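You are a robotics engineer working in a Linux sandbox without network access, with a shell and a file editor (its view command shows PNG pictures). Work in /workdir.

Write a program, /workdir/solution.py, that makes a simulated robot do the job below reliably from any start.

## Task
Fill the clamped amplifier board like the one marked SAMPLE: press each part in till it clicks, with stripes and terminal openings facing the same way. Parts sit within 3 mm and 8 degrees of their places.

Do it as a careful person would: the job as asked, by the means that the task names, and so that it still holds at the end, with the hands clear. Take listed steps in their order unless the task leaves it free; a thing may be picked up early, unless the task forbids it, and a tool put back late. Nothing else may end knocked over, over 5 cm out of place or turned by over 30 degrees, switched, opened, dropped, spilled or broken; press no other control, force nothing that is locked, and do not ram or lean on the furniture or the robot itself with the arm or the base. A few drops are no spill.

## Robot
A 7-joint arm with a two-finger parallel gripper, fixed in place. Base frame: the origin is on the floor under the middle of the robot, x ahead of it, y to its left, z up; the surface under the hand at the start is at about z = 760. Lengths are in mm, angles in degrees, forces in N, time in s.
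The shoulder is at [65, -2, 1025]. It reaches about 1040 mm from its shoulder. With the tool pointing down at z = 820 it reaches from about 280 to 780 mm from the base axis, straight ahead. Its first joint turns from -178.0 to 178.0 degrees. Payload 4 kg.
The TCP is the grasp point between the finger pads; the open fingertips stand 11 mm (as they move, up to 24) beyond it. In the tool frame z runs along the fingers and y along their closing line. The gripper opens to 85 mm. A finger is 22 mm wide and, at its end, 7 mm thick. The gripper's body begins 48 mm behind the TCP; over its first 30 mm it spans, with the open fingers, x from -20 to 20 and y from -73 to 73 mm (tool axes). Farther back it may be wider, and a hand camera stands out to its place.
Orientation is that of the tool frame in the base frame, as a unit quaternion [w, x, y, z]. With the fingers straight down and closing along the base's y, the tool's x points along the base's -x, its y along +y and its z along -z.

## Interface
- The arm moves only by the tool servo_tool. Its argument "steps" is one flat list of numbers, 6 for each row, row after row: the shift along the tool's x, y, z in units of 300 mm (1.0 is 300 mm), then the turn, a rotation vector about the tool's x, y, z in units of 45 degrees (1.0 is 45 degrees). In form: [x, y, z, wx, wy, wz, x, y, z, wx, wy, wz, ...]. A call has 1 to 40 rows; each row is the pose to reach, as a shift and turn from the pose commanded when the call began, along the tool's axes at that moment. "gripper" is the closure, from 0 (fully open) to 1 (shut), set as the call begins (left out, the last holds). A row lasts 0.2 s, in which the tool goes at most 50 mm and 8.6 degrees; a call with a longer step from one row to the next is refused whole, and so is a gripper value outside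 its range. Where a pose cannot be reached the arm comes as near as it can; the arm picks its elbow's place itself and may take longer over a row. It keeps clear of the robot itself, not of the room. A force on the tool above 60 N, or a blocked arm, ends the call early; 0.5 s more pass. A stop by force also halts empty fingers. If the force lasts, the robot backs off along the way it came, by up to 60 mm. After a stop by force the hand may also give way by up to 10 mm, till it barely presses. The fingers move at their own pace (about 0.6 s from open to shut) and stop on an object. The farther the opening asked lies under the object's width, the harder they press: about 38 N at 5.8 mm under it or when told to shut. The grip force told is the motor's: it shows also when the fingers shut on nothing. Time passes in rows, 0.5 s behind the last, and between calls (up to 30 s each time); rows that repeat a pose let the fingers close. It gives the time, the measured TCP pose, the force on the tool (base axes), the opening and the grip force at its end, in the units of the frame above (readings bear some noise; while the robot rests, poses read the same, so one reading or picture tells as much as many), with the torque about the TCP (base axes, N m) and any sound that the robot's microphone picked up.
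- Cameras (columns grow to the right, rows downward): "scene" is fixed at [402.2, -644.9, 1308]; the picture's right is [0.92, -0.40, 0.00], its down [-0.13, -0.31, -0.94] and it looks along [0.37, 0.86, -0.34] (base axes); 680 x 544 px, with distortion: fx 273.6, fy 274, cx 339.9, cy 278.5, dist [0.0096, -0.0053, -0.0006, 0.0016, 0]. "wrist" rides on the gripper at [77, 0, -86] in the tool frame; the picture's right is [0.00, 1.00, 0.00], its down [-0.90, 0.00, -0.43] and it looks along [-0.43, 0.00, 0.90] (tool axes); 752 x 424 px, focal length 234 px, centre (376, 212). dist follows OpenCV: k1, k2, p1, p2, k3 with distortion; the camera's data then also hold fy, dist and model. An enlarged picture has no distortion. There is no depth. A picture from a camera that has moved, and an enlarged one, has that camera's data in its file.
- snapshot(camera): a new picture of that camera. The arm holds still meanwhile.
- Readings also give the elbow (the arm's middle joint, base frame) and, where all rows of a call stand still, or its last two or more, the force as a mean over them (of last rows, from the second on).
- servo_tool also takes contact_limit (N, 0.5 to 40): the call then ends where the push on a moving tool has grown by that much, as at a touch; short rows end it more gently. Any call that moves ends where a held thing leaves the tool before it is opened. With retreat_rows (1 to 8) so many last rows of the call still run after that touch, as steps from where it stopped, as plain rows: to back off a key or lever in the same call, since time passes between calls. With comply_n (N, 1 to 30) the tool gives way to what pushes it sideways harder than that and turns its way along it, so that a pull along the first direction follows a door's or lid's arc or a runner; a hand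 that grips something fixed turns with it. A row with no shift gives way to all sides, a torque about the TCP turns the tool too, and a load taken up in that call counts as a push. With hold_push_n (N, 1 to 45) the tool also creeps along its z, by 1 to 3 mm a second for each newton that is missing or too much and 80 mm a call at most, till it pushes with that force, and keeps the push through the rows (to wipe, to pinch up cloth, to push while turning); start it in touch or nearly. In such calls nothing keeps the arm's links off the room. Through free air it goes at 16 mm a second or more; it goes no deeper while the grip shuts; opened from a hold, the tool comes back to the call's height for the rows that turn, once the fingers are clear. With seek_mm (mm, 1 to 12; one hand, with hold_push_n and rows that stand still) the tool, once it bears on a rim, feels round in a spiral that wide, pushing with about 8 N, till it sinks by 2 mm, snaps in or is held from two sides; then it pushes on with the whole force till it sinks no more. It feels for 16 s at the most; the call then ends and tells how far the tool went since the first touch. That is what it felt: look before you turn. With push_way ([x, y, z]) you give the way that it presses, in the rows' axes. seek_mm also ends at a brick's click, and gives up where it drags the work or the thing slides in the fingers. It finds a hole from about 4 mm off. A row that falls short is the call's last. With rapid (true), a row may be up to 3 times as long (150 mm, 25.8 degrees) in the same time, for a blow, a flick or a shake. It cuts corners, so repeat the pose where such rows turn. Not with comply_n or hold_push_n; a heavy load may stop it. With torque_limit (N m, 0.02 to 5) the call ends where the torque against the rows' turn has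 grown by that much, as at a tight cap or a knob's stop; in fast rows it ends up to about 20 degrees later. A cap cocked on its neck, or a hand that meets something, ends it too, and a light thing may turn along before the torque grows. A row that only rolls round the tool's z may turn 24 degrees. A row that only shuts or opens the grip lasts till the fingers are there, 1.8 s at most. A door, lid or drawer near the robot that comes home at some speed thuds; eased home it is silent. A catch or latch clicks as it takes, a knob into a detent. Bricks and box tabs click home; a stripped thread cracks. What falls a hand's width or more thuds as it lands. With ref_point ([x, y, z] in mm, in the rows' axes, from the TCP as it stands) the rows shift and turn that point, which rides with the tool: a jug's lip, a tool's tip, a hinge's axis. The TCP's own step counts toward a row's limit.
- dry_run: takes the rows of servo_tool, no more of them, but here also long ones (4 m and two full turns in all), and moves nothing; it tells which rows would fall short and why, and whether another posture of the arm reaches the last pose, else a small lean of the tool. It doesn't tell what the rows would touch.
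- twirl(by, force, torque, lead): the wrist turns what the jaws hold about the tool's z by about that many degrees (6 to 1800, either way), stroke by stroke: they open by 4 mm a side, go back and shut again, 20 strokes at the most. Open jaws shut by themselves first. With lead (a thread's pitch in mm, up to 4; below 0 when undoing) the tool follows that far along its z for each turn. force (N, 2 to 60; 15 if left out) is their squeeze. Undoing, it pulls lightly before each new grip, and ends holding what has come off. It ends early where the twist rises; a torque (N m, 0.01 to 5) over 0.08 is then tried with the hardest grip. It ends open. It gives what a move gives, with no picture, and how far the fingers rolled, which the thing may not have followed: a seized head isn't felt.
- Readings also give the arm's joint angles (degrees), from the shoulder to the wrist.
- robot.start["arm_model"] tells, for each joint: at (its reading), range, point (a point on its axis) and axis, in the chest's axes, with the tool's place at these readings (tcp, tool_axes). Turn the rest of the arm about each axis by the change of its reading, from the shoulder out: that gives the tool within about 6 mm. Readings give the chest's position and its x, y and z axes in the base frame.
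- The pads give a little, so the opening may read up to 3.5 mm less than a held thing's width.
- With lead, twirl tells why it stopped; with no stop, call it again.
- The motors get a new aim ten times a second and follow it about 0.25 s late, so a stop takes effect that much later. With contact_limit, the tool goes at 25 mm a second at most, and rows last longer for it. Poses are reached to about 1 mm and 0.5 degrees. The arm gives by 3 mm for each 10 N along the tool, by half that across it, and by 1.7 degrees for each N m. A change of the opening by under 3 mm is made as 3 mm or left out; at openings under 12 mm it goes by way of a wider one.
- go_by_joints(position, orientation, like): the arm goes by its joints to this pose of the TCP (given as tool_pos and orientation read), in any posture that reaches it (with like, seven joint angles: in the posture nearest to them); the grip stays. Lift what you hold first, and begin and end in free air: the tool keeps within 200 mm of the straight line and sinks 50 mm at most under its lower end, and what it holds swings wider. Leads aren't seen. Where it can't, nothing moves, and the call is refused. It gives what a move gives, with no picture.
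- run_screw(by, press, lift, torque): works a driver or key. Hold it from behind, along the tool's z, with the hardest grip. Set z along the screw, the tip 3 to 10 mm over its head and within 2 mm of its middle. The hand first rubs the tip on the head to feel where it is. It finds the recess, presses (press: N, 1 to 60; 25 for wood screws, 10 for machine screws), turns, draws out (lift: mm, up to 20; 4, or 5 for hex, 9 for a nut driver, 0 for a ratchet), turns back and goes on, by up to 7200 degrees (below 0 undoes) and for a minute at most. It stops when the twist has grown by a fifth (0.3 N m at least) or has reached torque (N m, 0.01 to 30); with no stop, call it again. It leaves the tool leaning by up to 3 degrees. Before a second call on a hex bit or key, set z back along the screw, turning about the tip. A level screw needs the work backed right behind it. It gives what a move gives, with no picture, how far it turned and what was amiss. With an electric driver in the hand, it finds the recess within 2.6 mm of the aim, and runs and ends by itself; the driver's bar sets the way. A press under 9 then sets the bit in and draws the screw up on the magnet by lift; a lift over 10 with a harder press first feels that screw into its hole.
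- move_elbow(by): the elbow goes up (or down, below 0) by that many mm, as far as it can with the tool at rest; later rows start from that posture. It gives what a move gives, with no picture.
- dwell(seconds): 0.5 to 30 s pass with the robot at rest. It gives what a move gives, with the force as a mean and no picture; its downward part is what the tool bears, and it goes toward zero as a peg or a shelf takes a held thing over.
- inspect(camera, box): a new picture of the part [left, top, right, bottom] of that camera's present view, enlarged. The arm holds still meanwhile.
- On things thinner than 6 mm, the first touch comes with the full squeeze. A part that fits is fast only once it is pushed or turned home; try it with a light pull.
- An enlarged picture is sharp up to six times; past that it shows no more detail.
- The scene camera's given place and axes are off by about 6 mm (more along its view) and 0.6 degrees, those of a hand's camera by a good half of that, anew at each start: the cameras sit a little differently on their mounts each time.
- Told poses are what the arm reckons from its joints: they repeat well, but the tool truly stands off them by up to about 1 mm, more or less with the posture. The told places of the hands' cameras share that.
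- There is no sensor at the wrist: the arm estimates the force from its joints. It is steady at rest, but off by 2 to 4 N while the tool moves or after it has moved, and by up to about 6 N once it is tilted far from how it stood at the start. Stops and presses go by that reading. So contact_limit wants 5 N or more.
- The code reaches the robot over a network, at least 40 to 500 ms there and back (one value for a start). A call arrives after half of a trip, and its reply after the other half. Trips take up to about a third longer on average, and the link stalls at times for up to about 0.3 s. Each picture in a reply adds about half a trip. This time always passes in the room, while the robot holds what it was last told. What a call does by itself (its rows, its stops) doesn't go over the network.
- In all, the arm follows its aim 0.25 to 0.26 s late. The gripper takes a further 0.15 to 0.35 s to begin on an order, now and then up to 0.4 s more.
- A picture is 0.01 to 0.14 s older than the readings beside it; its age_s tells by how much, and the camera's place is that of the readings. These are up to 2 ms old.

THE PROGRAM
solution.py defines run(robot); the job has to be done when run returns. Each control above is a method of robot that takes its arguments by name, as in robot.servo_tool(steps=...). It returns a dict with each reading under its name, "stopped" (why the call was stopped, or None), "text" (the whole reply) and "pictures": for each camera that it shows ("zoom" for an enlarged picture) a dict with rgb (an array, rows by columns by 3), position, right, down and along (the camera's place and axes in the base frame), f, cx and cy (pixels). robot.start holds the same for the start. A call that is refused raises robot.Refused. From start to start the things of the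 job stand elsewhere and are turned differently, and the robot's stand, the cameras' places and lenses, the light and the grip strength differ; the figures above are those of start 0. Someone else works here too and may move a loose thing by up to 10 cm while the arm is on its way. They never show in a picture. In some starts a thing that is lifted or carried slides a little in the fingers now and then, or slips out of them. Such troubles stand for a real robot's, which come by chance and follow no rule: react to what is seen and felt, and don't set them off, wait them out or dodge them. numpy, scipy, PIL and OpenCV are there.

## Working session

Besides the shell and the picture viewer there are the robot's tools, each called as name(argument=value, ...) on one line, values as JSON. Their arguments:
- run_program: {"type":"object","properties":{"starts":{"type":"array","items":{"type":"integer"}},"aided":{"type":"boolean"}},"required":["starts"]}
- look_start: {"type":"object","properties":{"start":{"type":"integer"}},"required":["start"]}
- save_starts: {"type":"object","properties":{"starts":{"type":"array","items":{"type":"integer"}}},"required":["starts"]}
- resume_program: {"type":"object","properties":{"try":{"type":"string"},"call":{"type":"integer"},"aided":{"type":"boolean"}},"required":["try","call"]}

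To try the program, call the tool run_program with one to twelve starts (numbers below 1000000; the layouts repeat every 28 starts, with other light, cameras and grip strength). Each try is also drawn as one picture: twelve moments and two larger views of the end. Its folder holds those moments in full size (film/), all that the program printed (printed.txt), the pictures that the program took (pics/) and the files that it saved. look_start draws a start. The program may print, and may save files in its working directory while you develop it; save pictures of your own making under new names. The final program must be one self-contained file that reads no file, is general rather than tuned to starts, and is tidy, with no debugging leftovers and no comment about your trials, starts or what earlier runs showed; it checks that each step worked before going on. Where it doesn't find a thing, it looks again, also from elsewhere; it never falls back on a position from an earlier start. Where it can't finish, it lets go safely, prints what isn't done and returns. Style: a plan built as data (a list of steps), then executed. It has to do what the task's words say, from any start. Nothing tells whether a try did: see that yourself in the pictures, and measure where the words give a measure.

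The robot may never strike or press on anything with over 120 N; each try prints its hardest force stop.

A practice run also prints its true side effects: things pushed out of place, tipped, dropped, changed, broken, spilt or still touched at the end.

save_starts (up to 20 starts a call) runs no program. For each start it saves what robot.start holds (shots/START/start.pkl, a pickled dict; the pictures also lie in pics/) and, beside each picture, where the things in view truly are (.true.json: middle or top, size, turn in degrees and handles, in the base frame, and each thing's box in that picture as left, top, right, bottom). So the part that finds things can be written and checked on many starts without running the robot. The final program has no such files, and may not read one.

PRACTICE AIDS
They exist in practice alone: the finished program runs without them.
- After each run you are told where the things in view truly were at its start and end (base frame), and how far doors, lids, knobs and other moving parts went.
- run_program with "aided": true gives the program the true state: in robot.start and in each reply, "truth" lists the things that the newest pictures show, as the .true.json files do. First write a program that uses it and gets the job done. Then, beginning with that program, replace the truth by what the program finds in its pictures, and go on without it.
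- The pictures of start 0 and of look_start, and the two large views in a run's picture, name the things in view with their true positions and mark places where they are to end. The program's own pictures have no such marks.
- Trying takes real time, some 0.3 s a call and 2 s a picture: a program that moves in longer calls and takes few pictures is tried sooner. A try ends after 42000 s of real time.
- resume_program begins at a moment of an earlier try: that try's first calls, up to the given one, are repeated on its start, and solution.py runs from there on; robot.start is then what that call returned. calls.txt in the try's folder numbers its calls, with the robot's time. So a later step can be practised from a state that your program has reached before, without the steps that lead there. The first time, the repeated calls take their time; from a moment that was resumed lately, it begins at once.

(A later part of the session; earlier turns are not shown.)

```bash
cd /workdir && cat src/p2_camera.py && cat src/p5b_setup.py
```

```text
# ---------------------------------------------------------------- pictures

MOUNT = Pose([76.8, 0, -85.9], about(Y, -25.5) @ about(Z, 90))
WIDTH, HEIGHT, FOCAL = 752, 424, 234.0
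PAINTS = ["red", "blue", "yellow", "orange", "green", "purple", "dark", "grey", "white", "metal", "pin", "any", "shiny"]
HUES = {"red": (358, 13), "blue": (212, 18), "yellow": (48, 13), "orange": (22, 13), "green": (135, 40),
        "purple": (270, 26)}


def sample(image, uv, border=0.0):
    """Bilinear image values at picture coordinates of any shape."""
    flat = np.nan_to_num(uv.reshape(-1, 2) - 0.5, nan=-9).clip(-9, 9999).astype(np.float32)
    count = len(flat)
    grid = np.zeros((count // 1000 + 1, 1000, 2), np.float32)
    grid.reshape(-1, 2)[:count] = flat
    values = cv2.remap(image, grid, None, cv2.INTER_LINEAR, borderValue=(border,) * 4)
    return values.reshape(-1, *image.shape[2:])[:count].reshape(uv.shape[:-1] + image.shape[2:])


def blur(image, sigma):
    return cv2.GaussianBlur(image, (0, 0), sigma)


def disc(radius):
    span = np.arange(-int(radius), int(radius) + 1)
    return (np.hypot(*np.meshgrid(span, span)) <= radius + 0.3).astype(np.uint8)


def morph(mask, operation, radius):
    return cv2.morphologyEx(mask.astype(np.uint8), operation, disc(radius)) > 0


def ramp(values, zero, one):
    return np.clip((values - zero) / (one - zero), 0, 1)


def pink(rgb):
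    r, g, b = np.moveaxis(rgb + 1.0, -1, 0)
    return (r > 1.12 * g) & (b > g + 0.15 * (r - g)) & (b < 1.05 * r) & (g > 0.55 * r) & (r > 60)


def crimson(rgb):
    r, g, b = np.moveaxis(rgb + 1.0, -1, 0)
    return (r > 1.4 * g) & (r > 1.35 * b) & (r > 45) & ~pink(rgb)


class View:
    """A picture with its camera's place, and the maps that are made from it."""

    def __init__(self, picture, correction=Pose(), balance=1.0):
        axes = np.array([picture["right"], picture["down"], picture["along"]]).T
        told = Pose(picture["position"], rot(rotvec(axes)))
        self.pose, self.tool = told @ correction, told @ MOUNT.inv()
        self.f, self.centre = picture["f"], np.array([picture["cx"], picture["cy"]])
        self.raw = picture["rgb"]
        self.gain = np.float32(balance * 185 / max(np.percentile((self.raw[::4, ::4] * balance).max(-1), 75), 30))
        self.size = np.array(self.raw.shape[1::-1])

    @property
    def rgb(self):
        return self.raw * self.gain

    def project(self, points, pose=None):
        pose = pose or self.pose
        local = (points - pose.p) @ pose.R
        return local[..., :2] / np.maximum(local[..., 2:], 1e-3) * self.f + self.centre

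    def rays(self, uv):
        flat = (uv - self.centre) / self.f
        return np.concatenate([flat, np.ones_like(flat[..., :1])], -1) @ self.pose.R.T

    def ground(self, uv, z):
        """Where the rays through these pixels meet the level z."""
        rays = self.rays(uv)
        return self.pose.p + rays * ((z - self.pose.p[2]) / np.minimum(rays[..., 2:], -1e-3))

    def inside(self, uv, rim=2):
        return ((uv > rim) & (uv < self.size - rim)).all(-1)

    def scale(self, point):
        """Pixels per mm at that point."""
        return self.f / max((point - self.pose.p) @ self.pose.R[:, 2], 1.0)

    def furnish(self, blocks, target):
        """Notes for each pixel which known block it shows, how far that is off, and its paint."""
        self.zoom = self.scale(target)
        rays = self.rays(np.indices(self.size // 2).T * 2.0 + 1)
        depth, owner = np.full(rays.shape[:2], 3000, np.float32), np.zeros(rays.shape[:2], np.uint8)
        for number, block in enumerate(blocks, 1):
            uv = self.project(block.corners()) / 2
            (left, top), (right, bottom) = np.clip([uv.min(0), uv.max(0) + 2], 0, self.size // 2).astype(int)
            window = np.s_[top:bottom, left:right]
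            reach = block.hit(self.pose.p, rays[window])
            owner[window][reach < depth[window]] = number
            depth[window] = np.minimum(depth[window], reach)
        self.depth, self.owner = (image.repeat(2, 0).repeat(2, 1) for image in (depth, owner))
        self.backdrops = ["dark"] + [block.paint for block in blocks]
        return self

    def backdrop(self, *names):
        """Where known blocks with one of these paints show, unless parts hide them."""
        return np.isin(self.backdrops, names)[self.owner]

    def hidden(self, points):
        """Whether known blocks stand between the camera and the points."""
        u, v = np.moveaxis(np.clip(self.project(points), 0, self.size - 1).astype(int), -1, 0)
        return self.depth[v, u] < (points - self.pose.p) @ self.pose.R[:, 2] - 2.5

    def shows(self, points, rim=2):
        return self.inside(self.project(points), rim) & ~self.hidden(points)

    @cached_property
    def tone(self):
        return blur(np.log(self.rgb + 12), max(0.7, 0.13 * self.zoom))

    def slopes(self):
        """The strength of the picture's edges against its grain, and twice their normals' angle."""
        smooth = blur(self.tone, max(0.7, 0.13 * self.zoom))
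        across, down = cv2.Sobel(smooth, -1, 1, 0), cv2.Sobel(smooth, -1, 0, 1)
        xx, xy, yy = (across * across).sum(-1), (across * down).sum(-1), (down * down).sum(-1)
        size = np.sqrt(xx + yy)
        return size / (np.median(size[::3, ::3]) + 0.03 / max(1, 0.2 * self.zoom)), np.arctan2(2 * xy, xx - yy)

    @cached_property
    def edges(self):
        """Edge directions as double-angle vectors, spread widely and narrowly."""
        size, double = self.slopes()
        pixels = np.indices(self.size).T + 0.5
        step = np.stack([np.cos(double / 2), np.sin(double / 2)], -1)
        ridge = (size > sample(size, pixels + step)) & (size >= sample(size, pixels - step))
        strength = ridge * ramp(size, 1.1, 3.5) * ~self.backdrop("hand")
        lines = (strength[..., None] * np.stack([np.cos(double), np.sin(double)], -1)).astype(np.float32)
        maps = []
        for sigma in (1.3 * self.zoom, max(1.0, 0.4 * self.zoom)):
            spread = blur(lines, sigma) * np.float32(2.5 * sigma)
            maps.append(spread / np.maximum(np.linalg.norm(spread, axis=-1, keepdims=True), 1))
        return np.array(maps, np.float16)

    @cached_property
    def bluish(self):
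        """How much bluer than the table round about a pixel is, from 0 to 1."""
        smooth = blur(self.rgb + 12, 0.9 * self.zoom)
        blue = np.log(smooth[..., 2] / smooth[..., 0])
        table = (np.abs(blue) < 0.16) & (smooth[..., 1] > 95) & self.backdrop("table")
        coded = np.clip(128 + 600 * np.where(table, blue, 0.02), 0, 255).astype(np.uint8)
        around = (cv2.medianBlur(coded, min(int(48 * self.zoom) | 1, 251)) - 128.0) / 600
        return ramp(blue - around, 0.01, 0.05).astype(np.float16)

    @cached_property
    def bare(self):
        """Where the bare foam shows, or the bare table: a wide, plain stretch that reaches the furniture."""
        smooth = blur(self.rgb, 1.5)
        walls = morph(self.slopes()[0] > 1.9, cv2.MORPH_CLOSE, 2)
        count, labels = cv2.connectedComponents((~walls).astype(np.uint8), connectivity=4)
        table = self.backdrop("table") & ~walls
        gap = cv2.distanceTransform(self.backdrop("table", "hand").astype(np.uint8), cv2.DIST_L2, 3)
        area, border = (np.bincount(labels[mask], None, count) / self.zoom ** 2
                        for mask in (table, table & (gap < 12 * self.zoom)))
        wide = (area > 600) & ((border > 150) | (area == area.max()))
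        neutral = (smooth.max(-1) < 1.2 * smooth.min(-1)) & (smooth[..., 1] > 65)
        bare = (wide[labels] & ~walls & neutral & (self.bluish < 0.9)) | (pink(smooth) & self.backdrop("foam"))
        return ~morph(morph(~bare, cv2.MORPH_OPEN, min(2.2 * self.zoom, 9)), cv2.MORPH_ERODE, 2)

    @cached_property
    def paints(self):
        """For each paint: 100 where it stands out from the backdrop, 0 where it tells nothing, -100 where absent."""
        hue, saturation, value = cv2.split(cv2.cvtColor(blur(self.rgb, 0.8), cv2.COLOR_RGB2HSV))
        foamless = ~pink(self.rgb)
        vivid = ramp(saturation, 0.24, 0.4) * ramp(value, 15, 35)
        match = {name: vivid * ramp(np.abs(wrap(hue - middle)), 1.4 * width, 0.8 * width)
                 for name, (middle, width) in HUES.items()}
        neutral = ramp(saturation, 0.36, 0.2) * foamless
        match["dark"] = ramp(value, 125, 85) * ramp(saturation * value, 45, 25)
        match["metal"] = neutral * ramp(value, 35, 65)
        match["grey"] = match["metal"] * np.maximum(self.bluish, self.backdrop("foam", "red"))
        match["white"] = match["pin"] = neutral * ramp(value, 70, 130)
        match["any"] = 1 - vivid * ramp(value, 60, 100) * foamless
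        match["shiny"] = match["any"] * ramp(value, 35, 60)
        maps = []
        for name in PAINTS:
            news = np.where(self.backdrop(name), 0.15, 1.0)
            if name not in HUES:
                news = np.where(self.backdrop("dark"), np.minimum(news, 0.5), news)
                news = np.where(self.bare, 0.5 if name == "grey" else -0.3, news)
            news = {"any": 0.3 + 0.4 * news, "shiny": 0.3 + 0.4 * news, "pin": 0}.get(name, news)
            maps.append((100 * (match[name] * (1 + news) - 1)).astype(np.int8))
        return np.stack(maps, -1)

    def patches(self, paint, size):
        """How much of a paint shows within about `size` mm of each pixel, from 0 to 1."""
        return blur(self.paints[..., PAINTS.index(paint)].clip(0) * np.float32(0.01), size * self.zoom)


# ---------------------------------------------------------------- finding the furniture

TABLE_GUESS = 760.0


def outline(width, depth):
    shape = Shape(4.0)
    shape.mark(rectangle(width, depth), Z)
    return shape.finish()


def white_balance(view):
    """Gains that make the bright, pale table neutral."""
    colours = blur(view.raw.astype(np.float32), 2).reshape(-1, 3)
    pale = colours[(colours.min(1) > 0.8 * colours.max(1)) & (colours.max(1) < 245)]
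    table = np.median(pale[pale[:, 1] >= np.percentile(pale[:, 1], 70)], 0)
    return table[1] / table


def slabs(view, colour, z, size):
    """Poses of the level slabs of about that size and colour that lie within the picture, x along their length."""
    grid = Pose([-1100, -1100, z]) @ (2.0 * np.indices((1100, 1100)).T @ np.eye(2, 3))
    ahead = (grid - view.pose.p) @ view.pose.R[:, 2] > 10
    mask = colour(sample(blur(view.rgb, 0.7), view.project(grid))) & ahead
    mask = morph(morph(mask, cv2.MORPH_CLOSE, 6), cv2.MORPH_OPEN, 3)
    found = []
    for contour in cv2.findContours(mask.astype(np.uint8), cv2.RETR_EXTERNAL, cv2.CHAIN_APPROX_NONE)[0]:
        middle, sides, turn = cv2.minAreaRect(contour)
        if np.abs(2 * np.sort(sides)[::-1] / size - 1).max() < 0.2 and cv2.contourArea(contour) > 0.5 * np.prod(sides):
            found.append(Pose([*(2 * np.array(middle) - 1100), z], about(Z, turn + 90 * (sides[0] < sides[1]))))
    return [pose for pose in found if view.inside(view.project(pose @ rectangle(*size))).all()]


def facing_along(pose, way):
    """The slab's pose, turned half round if its x points against that way."""
    return pose if pose.R[:, 0] @ way > 0 else pose @ Pose(R=about(Z, 180))


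def match_holes(view, board, darkness):
    """Pixels of the board's holes in a picture, and the holes' numbers."""
    scale, red = view.scale(board.p), view.rgb[..., 0]
    around = cv2.morphologyEx(red, cv2.MORPH_CLOSE, np.ones((int(5 * scale) | 1,) * 2))
    _, _, stats, centres = cv2.connectedComponentsWithStats((red < darkness * around).astype(np.uint8))
    area = stats[:, 4] / scale ** 2
    pixels = centres[(area > 3) & (area < 30) & (stats[:, 4] > 0.4 * stats[:, 2] * stats[:, 3])
                     & view.inside(centres, 4 * scale)] + 0.5
    spots = board.inv() @ view.ground(pixels, board.p[2])
    pairs = np.zeros(0, int)
    for turn, stretch in product(np.arange(-5, 6), (0.97, 1, 1.03)):
        shifts = (HOLES - stretch * (spots @ about(Z, turn))[:, None]).reshape(-1, 3)
        near = np.flatnonzero(np.abs(shifts).max(1) < 30)
        if len(near):
            group = max(cKDTree(shifts[near]).query_ball_point(shifts[near], 1.5), key=len)
            pairs = max(pairs, near[group], key=len)
    spot, hole = np.divmod(pairs, len(HOLES))
    return pixels[spot], hole


def calibrate(views, board):
    """How the camera really sits on its mount, and the board's pose, from pictures of the board's holes."""
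    matches = [max(((view, *match_holes(view, board, darkness)) for darkness in (0.5, 0.6, 0.7)), key=lambda match: len(match[2]))
               for view in views]
    matches = [match for match in matches if len(match[2]) >= 12]
    if len(matches) < 4:
        raise Trouble("the board's holes are not to be seen")

    def poses(x):
        return Pose().nudged(x[:6]), board.nudged(np.r_[x[6:9], 0, 0, x[9]])

    def misfit(x):
        correction, placed = poses(x)
        terms = [x[:6] / [4, 4, 4, 0.5, 0.5, 0.5]]
        for (view, pixels, holes), slip in zip(matches, x[10:].reshape(-1, 6)):
            seen = view.project(placed @ HOLES[holes], view.tool.nudged(slip) @ MOUNT @ correction)
            terms += [(seen - pixels).ravel() / view.scale(placed.p) / 0.15, slip / [0.3, 0.3, 0.3, 0.05, 0.05, 0.05]]
        return np.concatenate(terms)
    return poses(least_squares(misfit, np.zeros(10 + 6 * len(matches)), loss="soft_l1").x)


def table_edge(board, views):
    """Where the table ends in front, as y in the board's frame."""
    ys = np.arange(-115, -260, -1.0)
    points = board @ np.stack(np.broadcast_arrays(np.arange(150, 400, 5.0), ys[:, None], -BOARD_LEVEL), -1)
    light = np.max([sample(view.rgb[..., 1], view.project(points)) * view.shows(points) for view in views], 0)
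    light = np.median(light, axis=1)
    return ys[np.argmax(np.r_[light[:-1] < 0.6 * np.percentile(light[:25], 70), True])]


def find_slots(view, foam):
    """The open slots in the foam, as their middles and lengths."""
    step = 0.25
    xs, ys = (np.arange(6 - size / 2, size / 2 - 6, step) for size in FOAM_SIZE)
    points = foam @ np.stack(np.broadcast_arrays(xs, ys[:, None], 0), -1)
    top = sample(view.rgb, view.project(points))
    red, clear = top[..., 0], view.shows(points, 4)
    around = cv2.morphologyEx(red, cv2.MORPH_CLOSE, np.ones((29, 1)))
    _, _, stats, centres = cv2.connectedComponentsWithStats(((red < 0.68 * around) & clear).astype(np.uint8))
    slots = []
    for (left, upper, length, width, area), centre in zip(stats[1:], centres[1:]):
        window = np.s_[max(upper - 10, 0):upper + width + 10, max(left - 10, 0):left + length + 10]
        rim = np.ones(red[window].shape, bool)
        rim[5:-5, 5:-5] = False
        if 7 < length * step < 32 and 2 < area / length * step < 4.2 and width * step < 5 \
                and (pink(top[window]) & clear[window])[rim].mean() > 0.93:
            slots.append((foam @ [xs[0] + centre[0] * step, ys[0] + centre[1] * step, 0], length * step))
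    return slots


def find_strays(view, foam, parts):
    """Points that cover whatever lies on the foam apart from these parts."""
    ground = foam.inv() @ view.ground(np.indices(view.size).T + 0.5, foam.p[2])
    on_top = (np.abs(ground[..., :2]) < np.divide(FOAM_SIZE, 2) - 3).all(-1) & view.backdrop("foam")
    things = morph(on_top & ~pink(blur(view.rgb, 1)), cv2.MORPH_OPEN, 2.4 * view.zoom)
    _, labels, stats, _ = cv2.connectedComponentsWithStats(things.astype(np.uint8))
    taken = morph(view.backdrop("hand"), cv2.MORPH_DILATE, 3)
    for part in parts:
        taken |= silhouette(part.kind, part.pose, view)
    strays = things & ~np.isin(labels, labels[taken]) & (stats[labels, 4] > 50 * view.zoom ** 2)
    return view.ground(np.argwhere(strays)[:, ::-1] + 0.5, foam.p[2] + 8) + 16 * Z


def foam_came_along(before, after, point):
    """Whether the foam's slots and mottling round a point kept their place in the picture while the hand rose."""
    points = point + (0.7 * np.indices((140, 140)).reshape(2, -1).T - 49) @ np.eye(2, 3)
    then, now = before.project(points), after.project(points)

    def detail(view, uv):
        green = np.log(view.rgb[..., 1] + 12)
        foam = morph(pink(blur(view.rgb, 2)), cv2.MORPH_CLOSE, 2.5 * view.zoom) & ~view.backdrop("hand")
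        foam = morph(foam, cv2.MORPH_ERODE, 8).astype(np.float32)
        wide = blur(green * foam, 2 * view.zoom) / (blur(foam, 2 * view.zoom) + 1e-3)
        return sample((blur(green, 0.5 * view.zoom) - wide).clip(-0.1, 0.1) * foam, uv)
    first = unit(detail(before, then))
    return first @ unit(detail(after, then)) > max(first @ unit(detail(after, now)), 0.2)


def locate_sample(views, rough):
    """The sample's pose, from where its relays and film capacitors show and from its outline."""
    marks = [(place.at, kind) for place in PLACES for kind in place.kinds if kind in (RELAY, FILM)]
    turns = np.add.outer((0, 180), np.arange(-8, 9, 2)).ravel()
    shifts = (np.indices((41, 41)).reshape(2, -1).T * 2.0 - 40) @ np.eye(2, 3)
    votes = 0
    for view, (at, kind) in product(views, marks):
        points = rough @ (shifts[:, None] + about(Z, turns) @ (at.p + kind.height * Z))
        votes = votes + sample(view.patches(kind.paint, 4), view.project(points))
    shift, turn = np.unravel_index(votes.argmax(), votes.shape)
    pose, rim = rough @ Pose(shifts[shift], about(Z, turns[turn])), outline(*BOARD_SIZE)
    options = [refine(rim, pose.shifted(aside), views, (5, 5, 0.01, 0.01, 0.01, 3), reaches=(5, 3, 1.5, 1))[0]
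               for aside in (0, *circle(6, 8))]
    return max(options, key=lambda option: sum(judge(kind, [option @ at], views)[0][0] for at, kind in marks))


def read_place(views, frame, place):
    """Evidence, match, kind and seat for each way in which a place of a board may be filled, likeliest first."""
    options = []
    for kind, turn in product(place.kinds, (0, 180) if place.kinds[0].keyed else (0,)):
        seat = place.at @ Pose(R=about(Z, turn))
        pose = refine(kind.fine, frame @ seat, views, (1.5, 1.5, 1, 0.01, 0.01, 0.01))[0]
        evidence, match = judge(kind, [pose], views)
        options.append((evidence[0], match[0], kind, seat))
    return sorted(options, key=lambda option: -option[0])


def clutter_relief(bench, views, parts, before):
    """All space behind and beside the foam that neither these pictures nor earlier ones show to be empty.

    The things that lie about near the work are low; the tall ones stand farther back.
    """
    step, ceiling = 3, 150
    xs, ys = np.arange(-330, 700, step), np.arange(bench.edge + 8, 400, step)
    grid = bench.base @ np.stack(np.broadcast_arrays(xs, ys[:, None], 0.0), -1)
    beyond = bench.foam.inv() @ grid - [*np.divide(FOAM_SIZE, 2), 0]
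    solid = (beyond[..., :2].max(-1) > 6) & ((ys[:, None] > 80) | (xs > 150))
    for part in parts:
        solid &= part.box.distance(grid * [1, 1, 0] + part.centre * Z) > 5
    heights = np.zeros(solid.shape, np.float32)
    masks = [view.bare & ~view.backdrop("hand") for view in views]
    for z in range(2, ceiling, 5):
        points, votes = grid[solid] + z * Z, 0
        for view, mask in zip(views, masks):
            uv = view.project(points)
            u, v = np.clip(uv, 0, view.size - 1).astype(int).T
            votes += view.inside(uv) & mask[v, u]
        solid[solid] = votes < (2 if z < 40 else 1)
        heights[solid] = z + 4
    heights = ndimage.grey_opening(heights, 2)
    heights[heights > ceiling - 5] = 260
    back = ys[:, None] + 110 * (np.abs(xs - 385) > 255)
    heights = np.minimum(heights, np.interp(back, (200, 290, 320), (60, 100, 260)))
    relief = Relief(bench.board, bench.table)
    relief.add_points(grid.reshape(-1, 3) + heights.reshape(-1, 1) * Z)
    relief.heights = cv2.dilate(relief.heights, np.ones((step, step)))
    return Relief(bench.board, np.minimum(relief.heights, before.heights)) if before else relief
```

```bash
cd /workdir && cat src/p6_eyes.py && cat src/p8_job.py
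```

```text
# ---------------------------------------------------------------- looking

TRAVEL = 105.0


class Hand:
    """The arm with its camera, moving over the bench; `load` outlines what it holds, in the tool frame."""

    def __init__(self, robot):
        self.robot, self.arm = robot, Arm(robot)
        self.correction, self.balance = Pose(), 1.0
        self.bench = self.obstacles = self.load = None
        self.table = TABLE_GUESS

    def picture(self, target, half):
        """A picture from where the camera is, enlarged to `half` mm round the target."""
        local = (self.arm.pose @ MOUNT @ self.correction).inv() @ target
        size = np.array([WIDTH, HEIGHT])
        reach = np.round(size / 2 * np.clip(half * FOCAL / max(local[2], 1) / (HEIGHT / 2), 1 / 6, 1))
        middle = np.round(np.clip(local[:2] / max(local[2], 1) * FOCAL + size / 2, reach, size - reach))
        box = np.r_[middle - reach, middle + reach].astype(int).tolist()
        view = View(self.robot.inspect(camera="wrist", box=box)["pictures"]["zoom"], self.correction, self.balance)
        self.arm.adjust(view.tool)
        furniture = self.bench.blocks + self.bench.pots if self.bench else []
        return view.furnish(furniture + hand_boxes(view.tool, self.arm.opening), target)

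    def least_height(self, tool):
        """How low the tool may pass there. A load is carried low, so that it cannot fall far."""
        if self.load is None:
            points, gap, floor = np.vstack(undersides(tool.R, 85)) + tool.p, 15, self.table + 60
        else:
            points = np.vstack([np.vstack(undersides(tool.R, self.arm.opening)) + tool.p, tool @ self.load])
            gap, floor = 7, self.table + 22
        tops = floor if self.obstacles is None else np.maximum(self.obstacles.at(points), floor)
        return tool.p[2] + (tops + gap - points[:, 2]).max()

    def route(self, goal):
        """Rows that go up, over all that is on the way, and down to the goal."""
        step = 38.0 if self.load is None else 22.0
        rows = [self.arm.aim] + self.arm.way(goal, step)
        least = ndimage.maximum_filter1d([self.least_height(row) for row in rows], 3)
        heights, order = np.maximum(least, [row.p[2] for row in rows]), np.arange(len(rows))
        heights = (heights - 0.8 * step * np.abs(order - order[:, None])).max(1)
        rows = [self.arm.kinematics.within_reach(row.at_height(height)) for row, height in zip(rows, heights)]
        return blend(self.arm.aim, rows[0], step=step) + rows + blend(rows[-1], goal, step=step)

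    def travel(self, goal, **options):
        self.arm.move(goal, self.route, **options)

    def viewpoint(self, target, eye):
        """A tool pose that shows the target from about there, with little turning."""
        outward = unit(eye * [1, 1, 0])
        present = swing_twist(self.arm.aim.R)[1]
        for retreat in range(0, 200, 20):
            spot = eye + retreat * (0.5 * Z - outward)
            options = []
            for turn, lean, nod in product(range(-180, 180, 30), (0, 15, 30), (0, 15, -15)):
                R = about(np.cross(outward, Z), lean) @ tool_axes(present + turn, nod)
                tool = Pose(spot - R @ MOUNT.p, R)
                x, y, z = (tool @ MOUNT).inv() @ target
                if z > 0 and abs(x) < 1.05 * z and -0.68 * z < y < 0.02 * z:
                    options.append((abs(turn) + 2 * lean + 2 * abs(nod), tool))
            for _, tool in sorted(options, key=lambda option: option[0])[:25]:
                if tool.p[2] > max(self.table + 80, self.least_height(tool) - 3) and self.arm.kinematics.margin(tool) > 8:
                    return tool
        raise Trouble("a place is out of the camera's reach")

    def look(self, target, eye, half):
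        self.travel(self.viewpoint(target, eye), gripper=float(self.load is not None))
        return self.picture(target, half)

    def get_clear(self):
        """Rises from wherever the hand is, as far as the arm will go, and unwinds the arm if it is twisted."""
        arm = self.arm
        arm.rise(np.clip(self.table + TRAVEL - arm.aim.p[2], 15, 120))
        if abs(arm.joints[2]) > 55 or abs(arm.joints[6]) > 165 or arm.joints[5] > 112 or arm.joints[3] < 12:
            home = unit(arm.aim.p * [1, 1, 0]) * 500 + (self.table + 280) * Z
            arm.run(blend(arm.aim, Pose(home, tool_axes(swing_twist(arm.aim.R)[1]))))
            arm.unwind(home)

    def aim_camera(self, eye, turn, lean, roll=0.0):
        """Takes the camera to a point, turned by `turn` from the side away from the robot."""
        R = tool_axes(heading(eye) + 180 + turn, lean) @ about(X, roll)
        goal = Pose(eye - R @ MOUNT.p, R)
        if self.arm.kinematics.margin(goal) < 4:
            return False
        self.arm.move(goal, gripper=0.0)
        return True

    def overview(self):
        """Rough poses of the foam and the board beside it, from high above."""
        for turn, reach in product((0, -30, 30, -70, 70, -110, 110), (540, 440)):
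            azimuth = heading(self.robot.start["tool_pos"]) + turn
            if not self.aim_camera(about(Z, azimuth) @ [reach, 0, self.table + 440], 0, 35):
                continue
            picture = self.robot.snapshot(camera="wrist")["pictures"]["wrist"]
            self.balance = white_balance(View(picture))
            view = View(picture, balance=self.balance)
            for foam, board in product(slabs(view, pink, self.table + FOAM_LEVEL, FOAM_SIZE),
                                       slabs(view, crimson, self.table + BOARD_LEVEL, BOARD_SIZE)):
                if np.linalg.norm(foam.p - board.p) < 400:
                    return facing_along(foam, foam.p - board.p), facing_along(board, foam.p - board.p)
        raise Trouble("the foam and the board are not to be seen")

    def learn_bench(self):
        """Measures the camera's mount and the furniture."""
        foam, board = self.overview()
        views = []
        for turn, lean, roll in ((90, 0, 0), (70, 25, -20), (0, 0, 0), (0, 40, 0), (-20, 20, 25), (-90, 0, 0),
                                 (-90, 45, 0), (-110, -15, 0), (-160, 0, 0), (-45, -10, -15), (40, -15, 15), (0, -20, 0)):
            R = tool_axes(heading(board.p) + 180 + turn, lean) @ about(X, roll)
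            if len(views) < 7 and self.aim_camera(board.p - 215 * R @ about(Y, -8) @ Z, turn, lean, roll):
                views.append(self.picture(board.p, 105))
        self.correction, board = calibrate(views, board)
        self.table = board.p[2] - BOARD_LEVEL
        self.bench = Bench(board, foam, -300)
        views = [self.look(foam @ [0, y, 0], foam @ [x, y, 240], 125) for x, y in ((-40, -90), (40, -20))]
        self.bench = Bench(board, self.fit_foam(views, (12, 6, 3, 1.5, 1)), table_edge(board, views))
        self.obstacles = Relief(board, self.table + 60)

    def find_sample(self):
        """The rough pose of the other red board."""
        board = self.bench.board
        for spot in [-280, -20, 0], [-240, 30, 0], [-400, -20, 0], [-100, 150, 0], [550, 0, 0]:
            view = self.look(board @ spot, board @ np.add(spot, [0, -40, 380]), 260)
            for model in slabs(view, crimson, board.p[2], BOARD_SIZE):
                if np.linalg.norm(model.p - board.p) > 140:
                    return facing_along(model, board.R[:, 0])
        raise Trouble("the sample is not to be seen")

    def fit_foam(self, views, reaches):
        return refine(outline(*FOAM_SIZE), self.bench.foam, views, (20, 20, 0.01, 0.01, 0.01, 5), reaches=reaches)[0]

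    def look_at_foam(self):
        """Measures anew where the foam lies, from farther off if it has been moved; returns a picture of it."""
        foam, board, edge = self.bench.foam, self.bench.board, self.bench.edge
        view = self.look(foam.p, foam @ [0, 0, 215], 110)
        if (pink(view.rgb) & view.backdrop("table")).sum() > 1500 * view.zoom ** 2:
            for pose in slabs(self.look(foam.p, foam @ [0, -60, 360], 300), pink, foam.p[2], FOAM_SIZE):
                self.bench = Bench(board, facing_along(pose, foam.R[:, 0]), edge)
                view = self.look(pose.p, pose @ [0, 0, 215], 110)
        self.bench = Bench(board, self.fit_foam([view], (12, 5, 2.5, 1.5, 1)), edge)
        return view

    def look_into_corners(self):
        """Closer pictures of the foam's four quarters."""
        foam = self.bench.foam
        return [self.look(foam @ corner, foam @ (corner + 200 * Z), 80) for corner in rectangle(130, 90)]

    def look_over(self, board):
        """Pictures of a board with parts on it, from above and from the front."""
        sights = (([-55, 10, 10], [-50, 20, 220]), ([45, 5, 10], [45, 15, 220]),
                  ([20, -20, 10], [45, -135, 170]), ([-70, -20, 10], [-55, -135, 170]))
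        return [self.look(board @ target, board @ eye, 80) for target, eye in sights]

    def look_round(self, point):
        """Pictures of what lies about a point, from four sides."""
        return [self.look(point, point + offset, 110) for offset in circle(90, 4, 200)]

    def survey(self, wide):
        """Pictures of all the table round the foam; a wide survey takes in more, and from other places."""
        foam, views = self.bench.foam, []
        xs = (-340, -225, -110, 0, 115, 230) if wide else (-270, -160, -50, 65, 180)
        for row, y in enumerate((-150, -50, 50, 150) if wide else (-120, 0, 120)):
            for x in xs[::1 - 2 * (row % 2)]:
                views.append(self.look(foam @ [0.9 * x, 0.8 * y + 10, -10], foam @ [x, y, 225], 130))
        return views


# ---------------------------------------------------------------- carrying out a move

HOVER = 20.0
PUSH = 45.0
SHAFT = 7.5


def frame_size(kind):
    """How many mm round a part a close picture takes in."""
    return 0.6 * kind.size.max() + 14


def viewing_side(part, turn):
    """From where, relative to a part, the camera best sees its pins or its front."""
    kind, erect = part.kind, abs(part.pose.R[2, 2]) > 0.7
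    front = heading(part.pose.R @ ((X if kind.round else -Y) if erect else -Z))
    return about(Z, front + turn) @ [115 if kind.round and kind.pin and not erect else 80, 0, 165]


def shows_pins(part, views):
    """Whether a lying part's underside faces one of the cameras, or a standing one was seen from all round."""
    underside = -part.pose.R[:, 2]
    if abs(underside[2]) > 0.7:
        return len(views) > 2 or part.kind is not RELAY
    return any(unit(view.pose.p - part.centre) @ underside > 0.1 for view in views)


class Transfer:
    """One planned move of one part, from reaching for it to letting go."""

    def __init__(self, job, part, planner, plan):
        self.job, self.hand, self.arm, self.part, self.kind = job, job.hand, job.arm, part, part.kind
        self.planner, (self.move, self.grip, self.target) = planner, plan
        self.hold = self.clicks = None
        self.steps = [self.reach, self.take, *[self.loosen] * job.bench.may_hold(part), self.bring,
                      getattr(self, self.move.name), self.release]

    @property
    def tool(self):
        """The tool's pose that puts the part on its target."""
        return self.target @ self.hold.inv()

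    def shun(self, reason):
        self.job.shunned.append(self.grip.tool)
        return Trouble(f"the {self.kind.name} {reason}")

    def reach(self):
        """Goes over the part and makes sure that it still lies there."""
        part, kind = self.part, self.kind
        self.arm.raise_elbow()
        self.hand.travel(self.grip.tool.shifted(30 * self.grip.up), gripper=closure(self.grip.opening))
        view = self.hand.picture(part.centre, frame_size(kind))
        spin = 0.01 if kind.round and abs(part.pose.R[2, 2]) > 0.9 else 3
        pose = refine(kind.fine, part.pose, [view], (1.5, 1.5, 0.05, 0.01, 0.01, spin), pivot=kind.middle)[0]
        shift = pose @ kind.middle - part.centre
        if judge(kind, [pose], [view])[1][0] < 0.2 or np.linalg.norm(shift) > 2.5:
            raise self.shun("is no longer where it was")
        self.grip.tool = self.grip.tool.shifted(shift)
        self.part = self.job.replace(part, Part(kind, part.pose.shifted(shift), origin=part.origin))

    def take(self):
        if self.arm.lower(self.grip.tool, limit=7, up=self.grip.up) > 2 and self.arm.touched:
            raise self.shun("has something in the fingers' way")
        self.arm.run([self.arm.aim], gripper=1.0)
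        if not min(self.kind.size) - 3.5 < self.arm.opening < self.grip.width + 2.5:
            raise self.shun("is not between the fingers")
        hold = self.arm.pose.inv() @ self.part.pose
        R = self.kind.squared(hold.R, Y)
        self.hold = Pose(hold @ self.kind.middle * [1, 0, 1] - R @ self.kind.middle, R)
        self.grip.width = self.arm.opening
        self.hand.load, self.hand.obstacles = self.hold @ self.kind.cloud, self.planner.reliefs[6]

    def loosen(self):
        """Draws the pins out of the foam, which is light and would come along with a part that is wedged in it."""
        start, foot = self.arm.aim, np.r_[self.part.centre[:2], self.hand.bench.foam.p[2]]
        levers = self.planner.levers(self.part, start, self.grip.width, 24)
        for way in levers if self.part.upright else [[], *levers]:
            self.arm.run(way)
            before, top = self.hand.picture(foot, 40), self.arm.aim
            self.arm.rise(8)
            if not foam_came_along(before, self.hand.picture(foot + 7 * Z, 40), foot):
                break
            self.arm.run([top.shifted(height * Z) for height in (6, 4, 2)] + way[::-2] + [start])
        else:
            self.hold = self.hand.load = None
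            raise self.shun("is stuck in the foam")
        self.arm.move(start.shifted(18 * Z))
        if self.move.name != "insert":
            self.job.see_foam()
            self.planner = self.job.planner(self.part, self.planner.seat)
            self.choose_target()

    def choose_target(self):
        for _ in self.planner.moods():
            self.target = self.planner.target(self.kind, self.move, self.grip.width, self.hold)
            if self.target:
                return
        raise Trouble(f"the {self.kind.name} sits badly in the fingers")

    def check_hold(self):
        """Sees how the part sits in the fingers; returns whether it has slid out or swivelled."""
        if self.move.name == "lay" and self.arm.opening > min(self.kind.size) - 3.5:
            return False
        if abs(self.arm.opening - self.grip.width) > 3.5:
            raise Trouble(f"the {self.kind.name} has slipped in the fingers")
        view = self.hand.picture(self.arm.pose @ self.hold @ self.kind.middle, frame_size(self.kind))
        before, self.hold = self.hold, fit_in_hand(self.kind, self.hold, view)
        rise = (view.tool.R @ (self.hold.p - before.p))[2]
        return angle(before.R[:, 2], self.hold.R[:, 2]) > 5 or not -3 < rise < 5

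    def bring(self):
        """Carries the part over its target. One that has slid is not held well enough to be inserted."""
< truncated lines 284-375 >
...----------------------------------- the job


class Job:
    """What is known of the bench and the parts, and the steps that fill the board."""

    def __init__(self, robot):
        self.hand = Hand(robot)
        self.arm = self.hand.arm
        self.seats, self.fitted, self.parts, self.slots, self.shunned, self.setbacks = {}, {}, [], [], [], []
        self.model = self.clutter = self.transfer = None
        self.strays = np.zeros((0, 3))
        self.silent = set()

    @property
    def bench(self):
        return self.hand.bench

    @property
    def known(self):
        return [*self.parts, *self.fitted.values()]

    def relief(self, without=None):
        relief = Relief(self.bench.board, np.maximum(self.bench.relief.heights, self.clutter.heights))
        relief.add_block(Box(self.model, [-120, -95, 0], [120, 75, 36]))
        relief.add_points(self.strays)
        for block in self.bench.pots:
            relief.add_block(block)
        for part in self.known:
            if part is not without:
                relief.add_part(part)
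        return relief

    def planner(self, part, seat=None):
        return Planner(self.arm.kinematics, self.bench, self.relief(part), self.slots, self.shunned, seat)

    def replace(self, old, new):
        self.parts = [part for part in [*self.parts, new] if part and part is not old]
        self.hand.obstacles = self.relief().grown(7)
        return new

    def read_sample(self):
        rough = self.hand.find_sample()
        views = self.hand.look_over(rough)
        self.model = locate_sample(views, rough)
        readings = {place: read_place(views, self.model, place)[0] for place in PLACES}
        if np.median([match for _, match, _, _ in readings.values()]) < 0.35:
            raise Trouble("the sample cannot be made out")
        self.seats = {place: (kind, seat) for place, (_, _, kind, seat) in readings.items()}

    def missing(self):
        """The kinds of the parts that are neither fitted nor known to lie anywhere."""
        kinds = [kind for place, (kind, _) in self.seats.items() if place not in self.fitted]
        for part in self.parts:
            kinds.remove(part.kind)
        return kinds

    def wanted(self, part):
        return part.kind in self.missing() and not any(map(part.overlaps, self.known))

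    def note_clutter(self, views, before, leads=()):
        self.clutter = clutter_relief(self.bench, views, [*self.parts, *leads], before)
        self.replace(None, None)

    def still_there(self, part, views):
        kind, near = part.kind, nearest(views, part.centre)
        pose = refine(kind.fine, part.pose, near, (1, 1, 0.5, 0.01, 0.01, 2), pivot=kind.middle)[0]
        return len(near) < 2 or judge(kind, [pose], near)[1][0] > LIKELY

    def search(self, wide):
        """Surveys the table, forgets the parts that have gone and finds those that are still wanted.

        Faint finds, and those that give trouble, count only if nothing better turns up.
        """
        views = self.hand.survey(wide)
        present = [part for part in self.parts if self.still_there(part, views)]
        doubtful = [part for part in present if not part.origin and (part.score < SURE or self.setbacks_of(part) > 1)]
        self.parts, self.strays = [part for part in present if part not in doubtful], np.zeros((0, 3))
        corners = ((-160, self.bench.edge), (620, 250)) if wide else ((-50, self.bench.edge), (540, 190))
        leads = self.bench.find(self.missing(), views, *corners, self.known)
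        clutter = self.clutter
        self.note_clutter(views, clutter, [lead for lead in leads if lead.score > SURE])
        for lead in filter(self.wanted, leads):
            with suppress(Trouble):
                part = lead if lead.score > SURE else self.study(lead)
                if part and part.score > 0.52 and self.wanted(part):
                    (self.parts if part.score > SURE else doubtful).append(part)
        for part in filter(self.wanted, sorted(doubtful, key=lambda part: -part.score)):
            self.parts.append(part)
        self.note_clutter(views, clutter)
        for view in sorted(views, key=lambda view: -np.linalg.norm(view.pose.p - self.bench.foam.p)):
            self.note_slots(view)

    def find_parts(self):
        self.search(wide=False)
        if self.missing() or any(part.score < SURE for part in self.parts):
            self.search(wide=True)

    def study(self, part):
        """The part as close pictures show it, or None if it is not there."""
        kind, bench = part.kind, self.bench
        views, best = [], part
        for turn in (40, -40, 180, 90):
            if len(views) < 2 or not (best.upright or shows_pins(best, views)):
                eye = viewing_side(best, turn if len(views) < 2 else 0)
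            else:
                eye = viewing_side(part, turn)
            views.append(self.hand.look(part.centre, part.centre + eye, frame_size(kind)))
            if len(views) > 1:
                options = [bench.polish(kind, [part.pose], views, bool(part.origin))]
                if not part.origin or options[0].score < SURE:
                    options.append(bench.climb(kind, *bench.guesses(kind, part.centre, views)[1:], views))
                best = max(options, key=lambda option: option.score)
                if (part.origin == "stand" and best.upright or shows_pins(best, views)) and (best.score > SURE or len(views) > 2):
                    break
        if best.score < 0.42:
            return None
        align(views, best)
        best = bench.polish(kind, [best.pose], views, bool(part.origin))
        if kind is CHOKE and best.upright:
            R = part.pose.R if part.origin == "stand" else bench.foam.R @ about(Z, 90)
            best.put(Pose(best.pose.p, rot(shortest_turn(R[:, 2], best.pose.R[:, 2])) @ R))
        return Part(kind, best.pose, best.score, part.origin if best.upright == part.upright else None)

    def see_foam(self):
        """Where the foam now lies, with the parts on it, its open slots and anything unknown."""
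        before = self.bench
        view = self.hand.look_at_foam()
        shift = self.bench.foam @ before.foam.inv()
        self.slots = [(shift @ middle, length) for middle, length in self.slots]
        self.note_slots(view)
        for part in self.parts:
            if before.on_foam(part.centre):
                part.put(shift @ part.pose)
        self.strays = find_strays(view, self.bench.foam, self.parts)

    def note_slots(self, view):
        fresh = find_slots(view, self.bench.foam)
        self.slots = fresh + [(middle, length) for middle, length in self.slots
                              if not view.shows(middle + circle(length / 2 + 5, 8), 4).all()
                              and all(np.linalg.norm(middle - other) > 12 for other, _ in fresh)]

    def setbacks_of(self, part):
        return sum(np.linalg.norm(part.centre - spot) < 12 for spot in self.setbacks)

    def awkwardness(self, part):
        """Parts on the board and the foam come first, as they are in the way; then those with room round them.

        Wedged parts come last, since freeing them may tip the foam and let its neighbours slip under it.
        """
        setbacks = self.setbacks_of(part)
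        if self.bench.may_hold(part):
            return setbacks + 5 + part.blind
        if part.origin or self.bench.on_board(part.centre):
            return setbacks - 3
        if self.bench.on_foam(part.centre):
            return setbacks - 2 + (not part.upright)
        around = part.centre + np.vstack([circle(part.kind.width / 2 + gap, 24) for gap in (6, 12, 20)])
        return setbacks + (self.relief(part).at(around) > self.bench.table + 2).mean() + (part.kind in FUSES)

    def order(self):
        """The places that are still empty, in the order in which their parts are best taken."""
        empty, places = [place for place in self.seats if place not in self.fitted], []
        for part in sorted(self.parts, key=self.awkwardness):
            places.append(next(place for place in empty if self.seats[place][0] is part.kind and place not in places))
        return places + [place for place in empty if place not in places]

    def locate(self, kind):
        """The handiest part of that kind, freshly seen; if it has gone, the table is searched again."""
        for search in (False, True):
            if search:
                self.find_parts()
            part = min((part for part in self.parts if part.kind is kind), key=self.awkwardness, default=None)
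            if part and part.origin != "stand":
                self.see_foam()
            if part and not self.planner(part).standing(kind):
                for view in self.hand.look_into_corners():
                    self.note_slots(view)
            if part and self.setbacks_of(part) and not self.bench.on_foam(part.centre):
                self.note_clutter(self.hand.look_round(part.centre), self.clutter)
            if part and self.replace(part, seen := self.study(part)):
                return seen
        raise Trouble(f"no {kind.name} is to be found")

    def fill(self, place):
        """Brings a part to its place, by way of the foam if it first has to be turned upright."""
        kind, seat = self.seats[place]
        for _ in range(8):
            part = self.locate(kind)
            self.setbacks.append(part.centre)
            planner = self.planner(part, seat)
            plan = planner.plan(part)
            if not plan:
                self.drag(part, planner)
                continue
            self.transfer = transfer = Transfer(self, part, planner, plan)
            for step in transfer.steps:
                step()
            self.transfer = None
            self.setbacks.pop()
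            moved = Part(kind, transfer.target, origin=transfer.move.name)
            if transfer.move.name == "insert":
                self.fitted[place] = moved
                self.replace(transfer.part, None)
                return self.secure(place, transfer.clicks)
            self.replace(transfer.part, moved)
        raise Trouble(f"the {kind.name} does not come upright")

    def drag(self, part, planner):
        """Slides a part out of a tight spot, once it is plain that waiting for its neighbours to go does not help."""
        if self.setbacks_of(part) < 3 or (part.upright and part.kind.pin):
            raise Trouble(f"there is no room to take the {part.kind.name}")
        tool, shift, moved = planner.dragging(part)
        self.hand.travel(tool.shifted(HOVER * Z), gripper=1.0)
        self.arm.lower(tool, past=3)
        start = self.arm.aim.shifted(-2 * Z)
        self.arm.run([start] + blend(start, start.shifted(shift), step=2))
        self.arm.rise(60)
        self.replace(part, moved)

    def secure(self, place, clicks):
        """Makes sure of a part that has gone in without a click: presses it, and if it stays silent, looks at it."""
        if self.arm.clicks <= clicks:
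            self.silent.add(place)
            self.press(place)
        if place in self.silent:
            self.check_board()
            if place not in self.fitted:
                self.find_parts()
                raise Trouble(f"the {self.seats[place][0].name} is not in its holes")

    def press(self, place):
        """Pushes a part home from above with the shut fingers, unless it stands too high to be in its holes."""
        part, clicks = self.fitted[place], self.arm.clicks
        tool = self.planner(part).pressing(part)
        self.hand.travel(tool.shifted(HOVER * Z), gripper=1.0)
        height = self.arm.lower(tool, past=4)
        if self.arm.clicks <= clicks and self.arm.touched and height < (part.kind.pin or SHAFT) - 0.3:
            self.arm.push()
        if self.arm.clicks > clicks:
            self.silent.discard(place)
        self.arm.rise(60)

    def press_home(self):
        """While a click is missing, presses the parts once more, beginning with those that stayed silent."""
        for place in sorted(self.fitted, key=lambda place: place not in self.silent):
            if self.arm.clicks < len(self.fitted):
                self.press(place)

    def check_board(self):
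        """Compares the board with the sample; places that clearly differ count as empty again."""
        views = self.hand.look_over(self.bench.board)
        for place in list(self.fitted):
            wanted_kind, wanted_seat = self.seats[place]
            options = read_place(views, self.bench.board, place)
            if not any(kind is wanted_kind and angle_between(seat, wanted_seat) < 90
                       and match > 0.15 and evidence >= options[0][0] - 0.2 * abs(options[0][0])
                       for evidence, match, kind, seat in options):
                del self.fitted[place]
                self.silent.discard(place)

    def recover(self):
        """Frees the hand after a step has gone wrong, and finds out what has become of the part in work."""
        transfer, self.transfer = self.transfer, None
        setbacks = (Trouble, self.hand.robot.Refused)
        for _ in range(2):
            with suppress(*setbacks):
                if transfer:
                    transfer.give_up()
            with suppress(*setbacks):
                self.hand.get_clear()
            if self.hand.load is None:
                break
        self.hand.load = None
        with suppress(*setbacks):
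            if transfer and not self.replace(transfer.part, self.study(transfer.part)):
                self.find_parts()


def execute(job, plan):
    """Works through a list of (name, action) steps, giving each a second try; returns whether all were done."""
    done = True
    for name, action in plan:
        for _ in range(2):
            try:
                action()
                break
            except (Trouble, job.hand.robot.Refused) as trouble:
                print(f"{name}: {trouble}")
                job.recover()
        else:
            done = False
    return done


def run(robot):
    job = Job(robot)
    preparation = [("measure the bench", job.hand.learn_bench), ("read the sample", job.read_sample)]
    if all(execute(job, [step]) for step in preparation):
        for _ in range(4):
            if len(job.fitted) < len(PLACES) and execute(job, [("find the parts", job.find_parts)]):
                plan = [(f"fit {place.name}", partial(job.fill, place)) for place in job.order()]
                execute(job, plan + [("check the board", job.check_board)])
        execute(job, [("press all parts home", job.press_home)])
    job.recover()
    empty = [place.name for place in PLACES if place not in job.fitted]
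    if empty:
        print("not done, still empty: " + ", ".join(empty))
    if job.arm.clicks < len(job.fitted):
        print(f"not done: {len(job.fitted) - job.arm.clicks} of the fitted parts did not click")
    elif not empty:
        print("all parts have clicked in")
```

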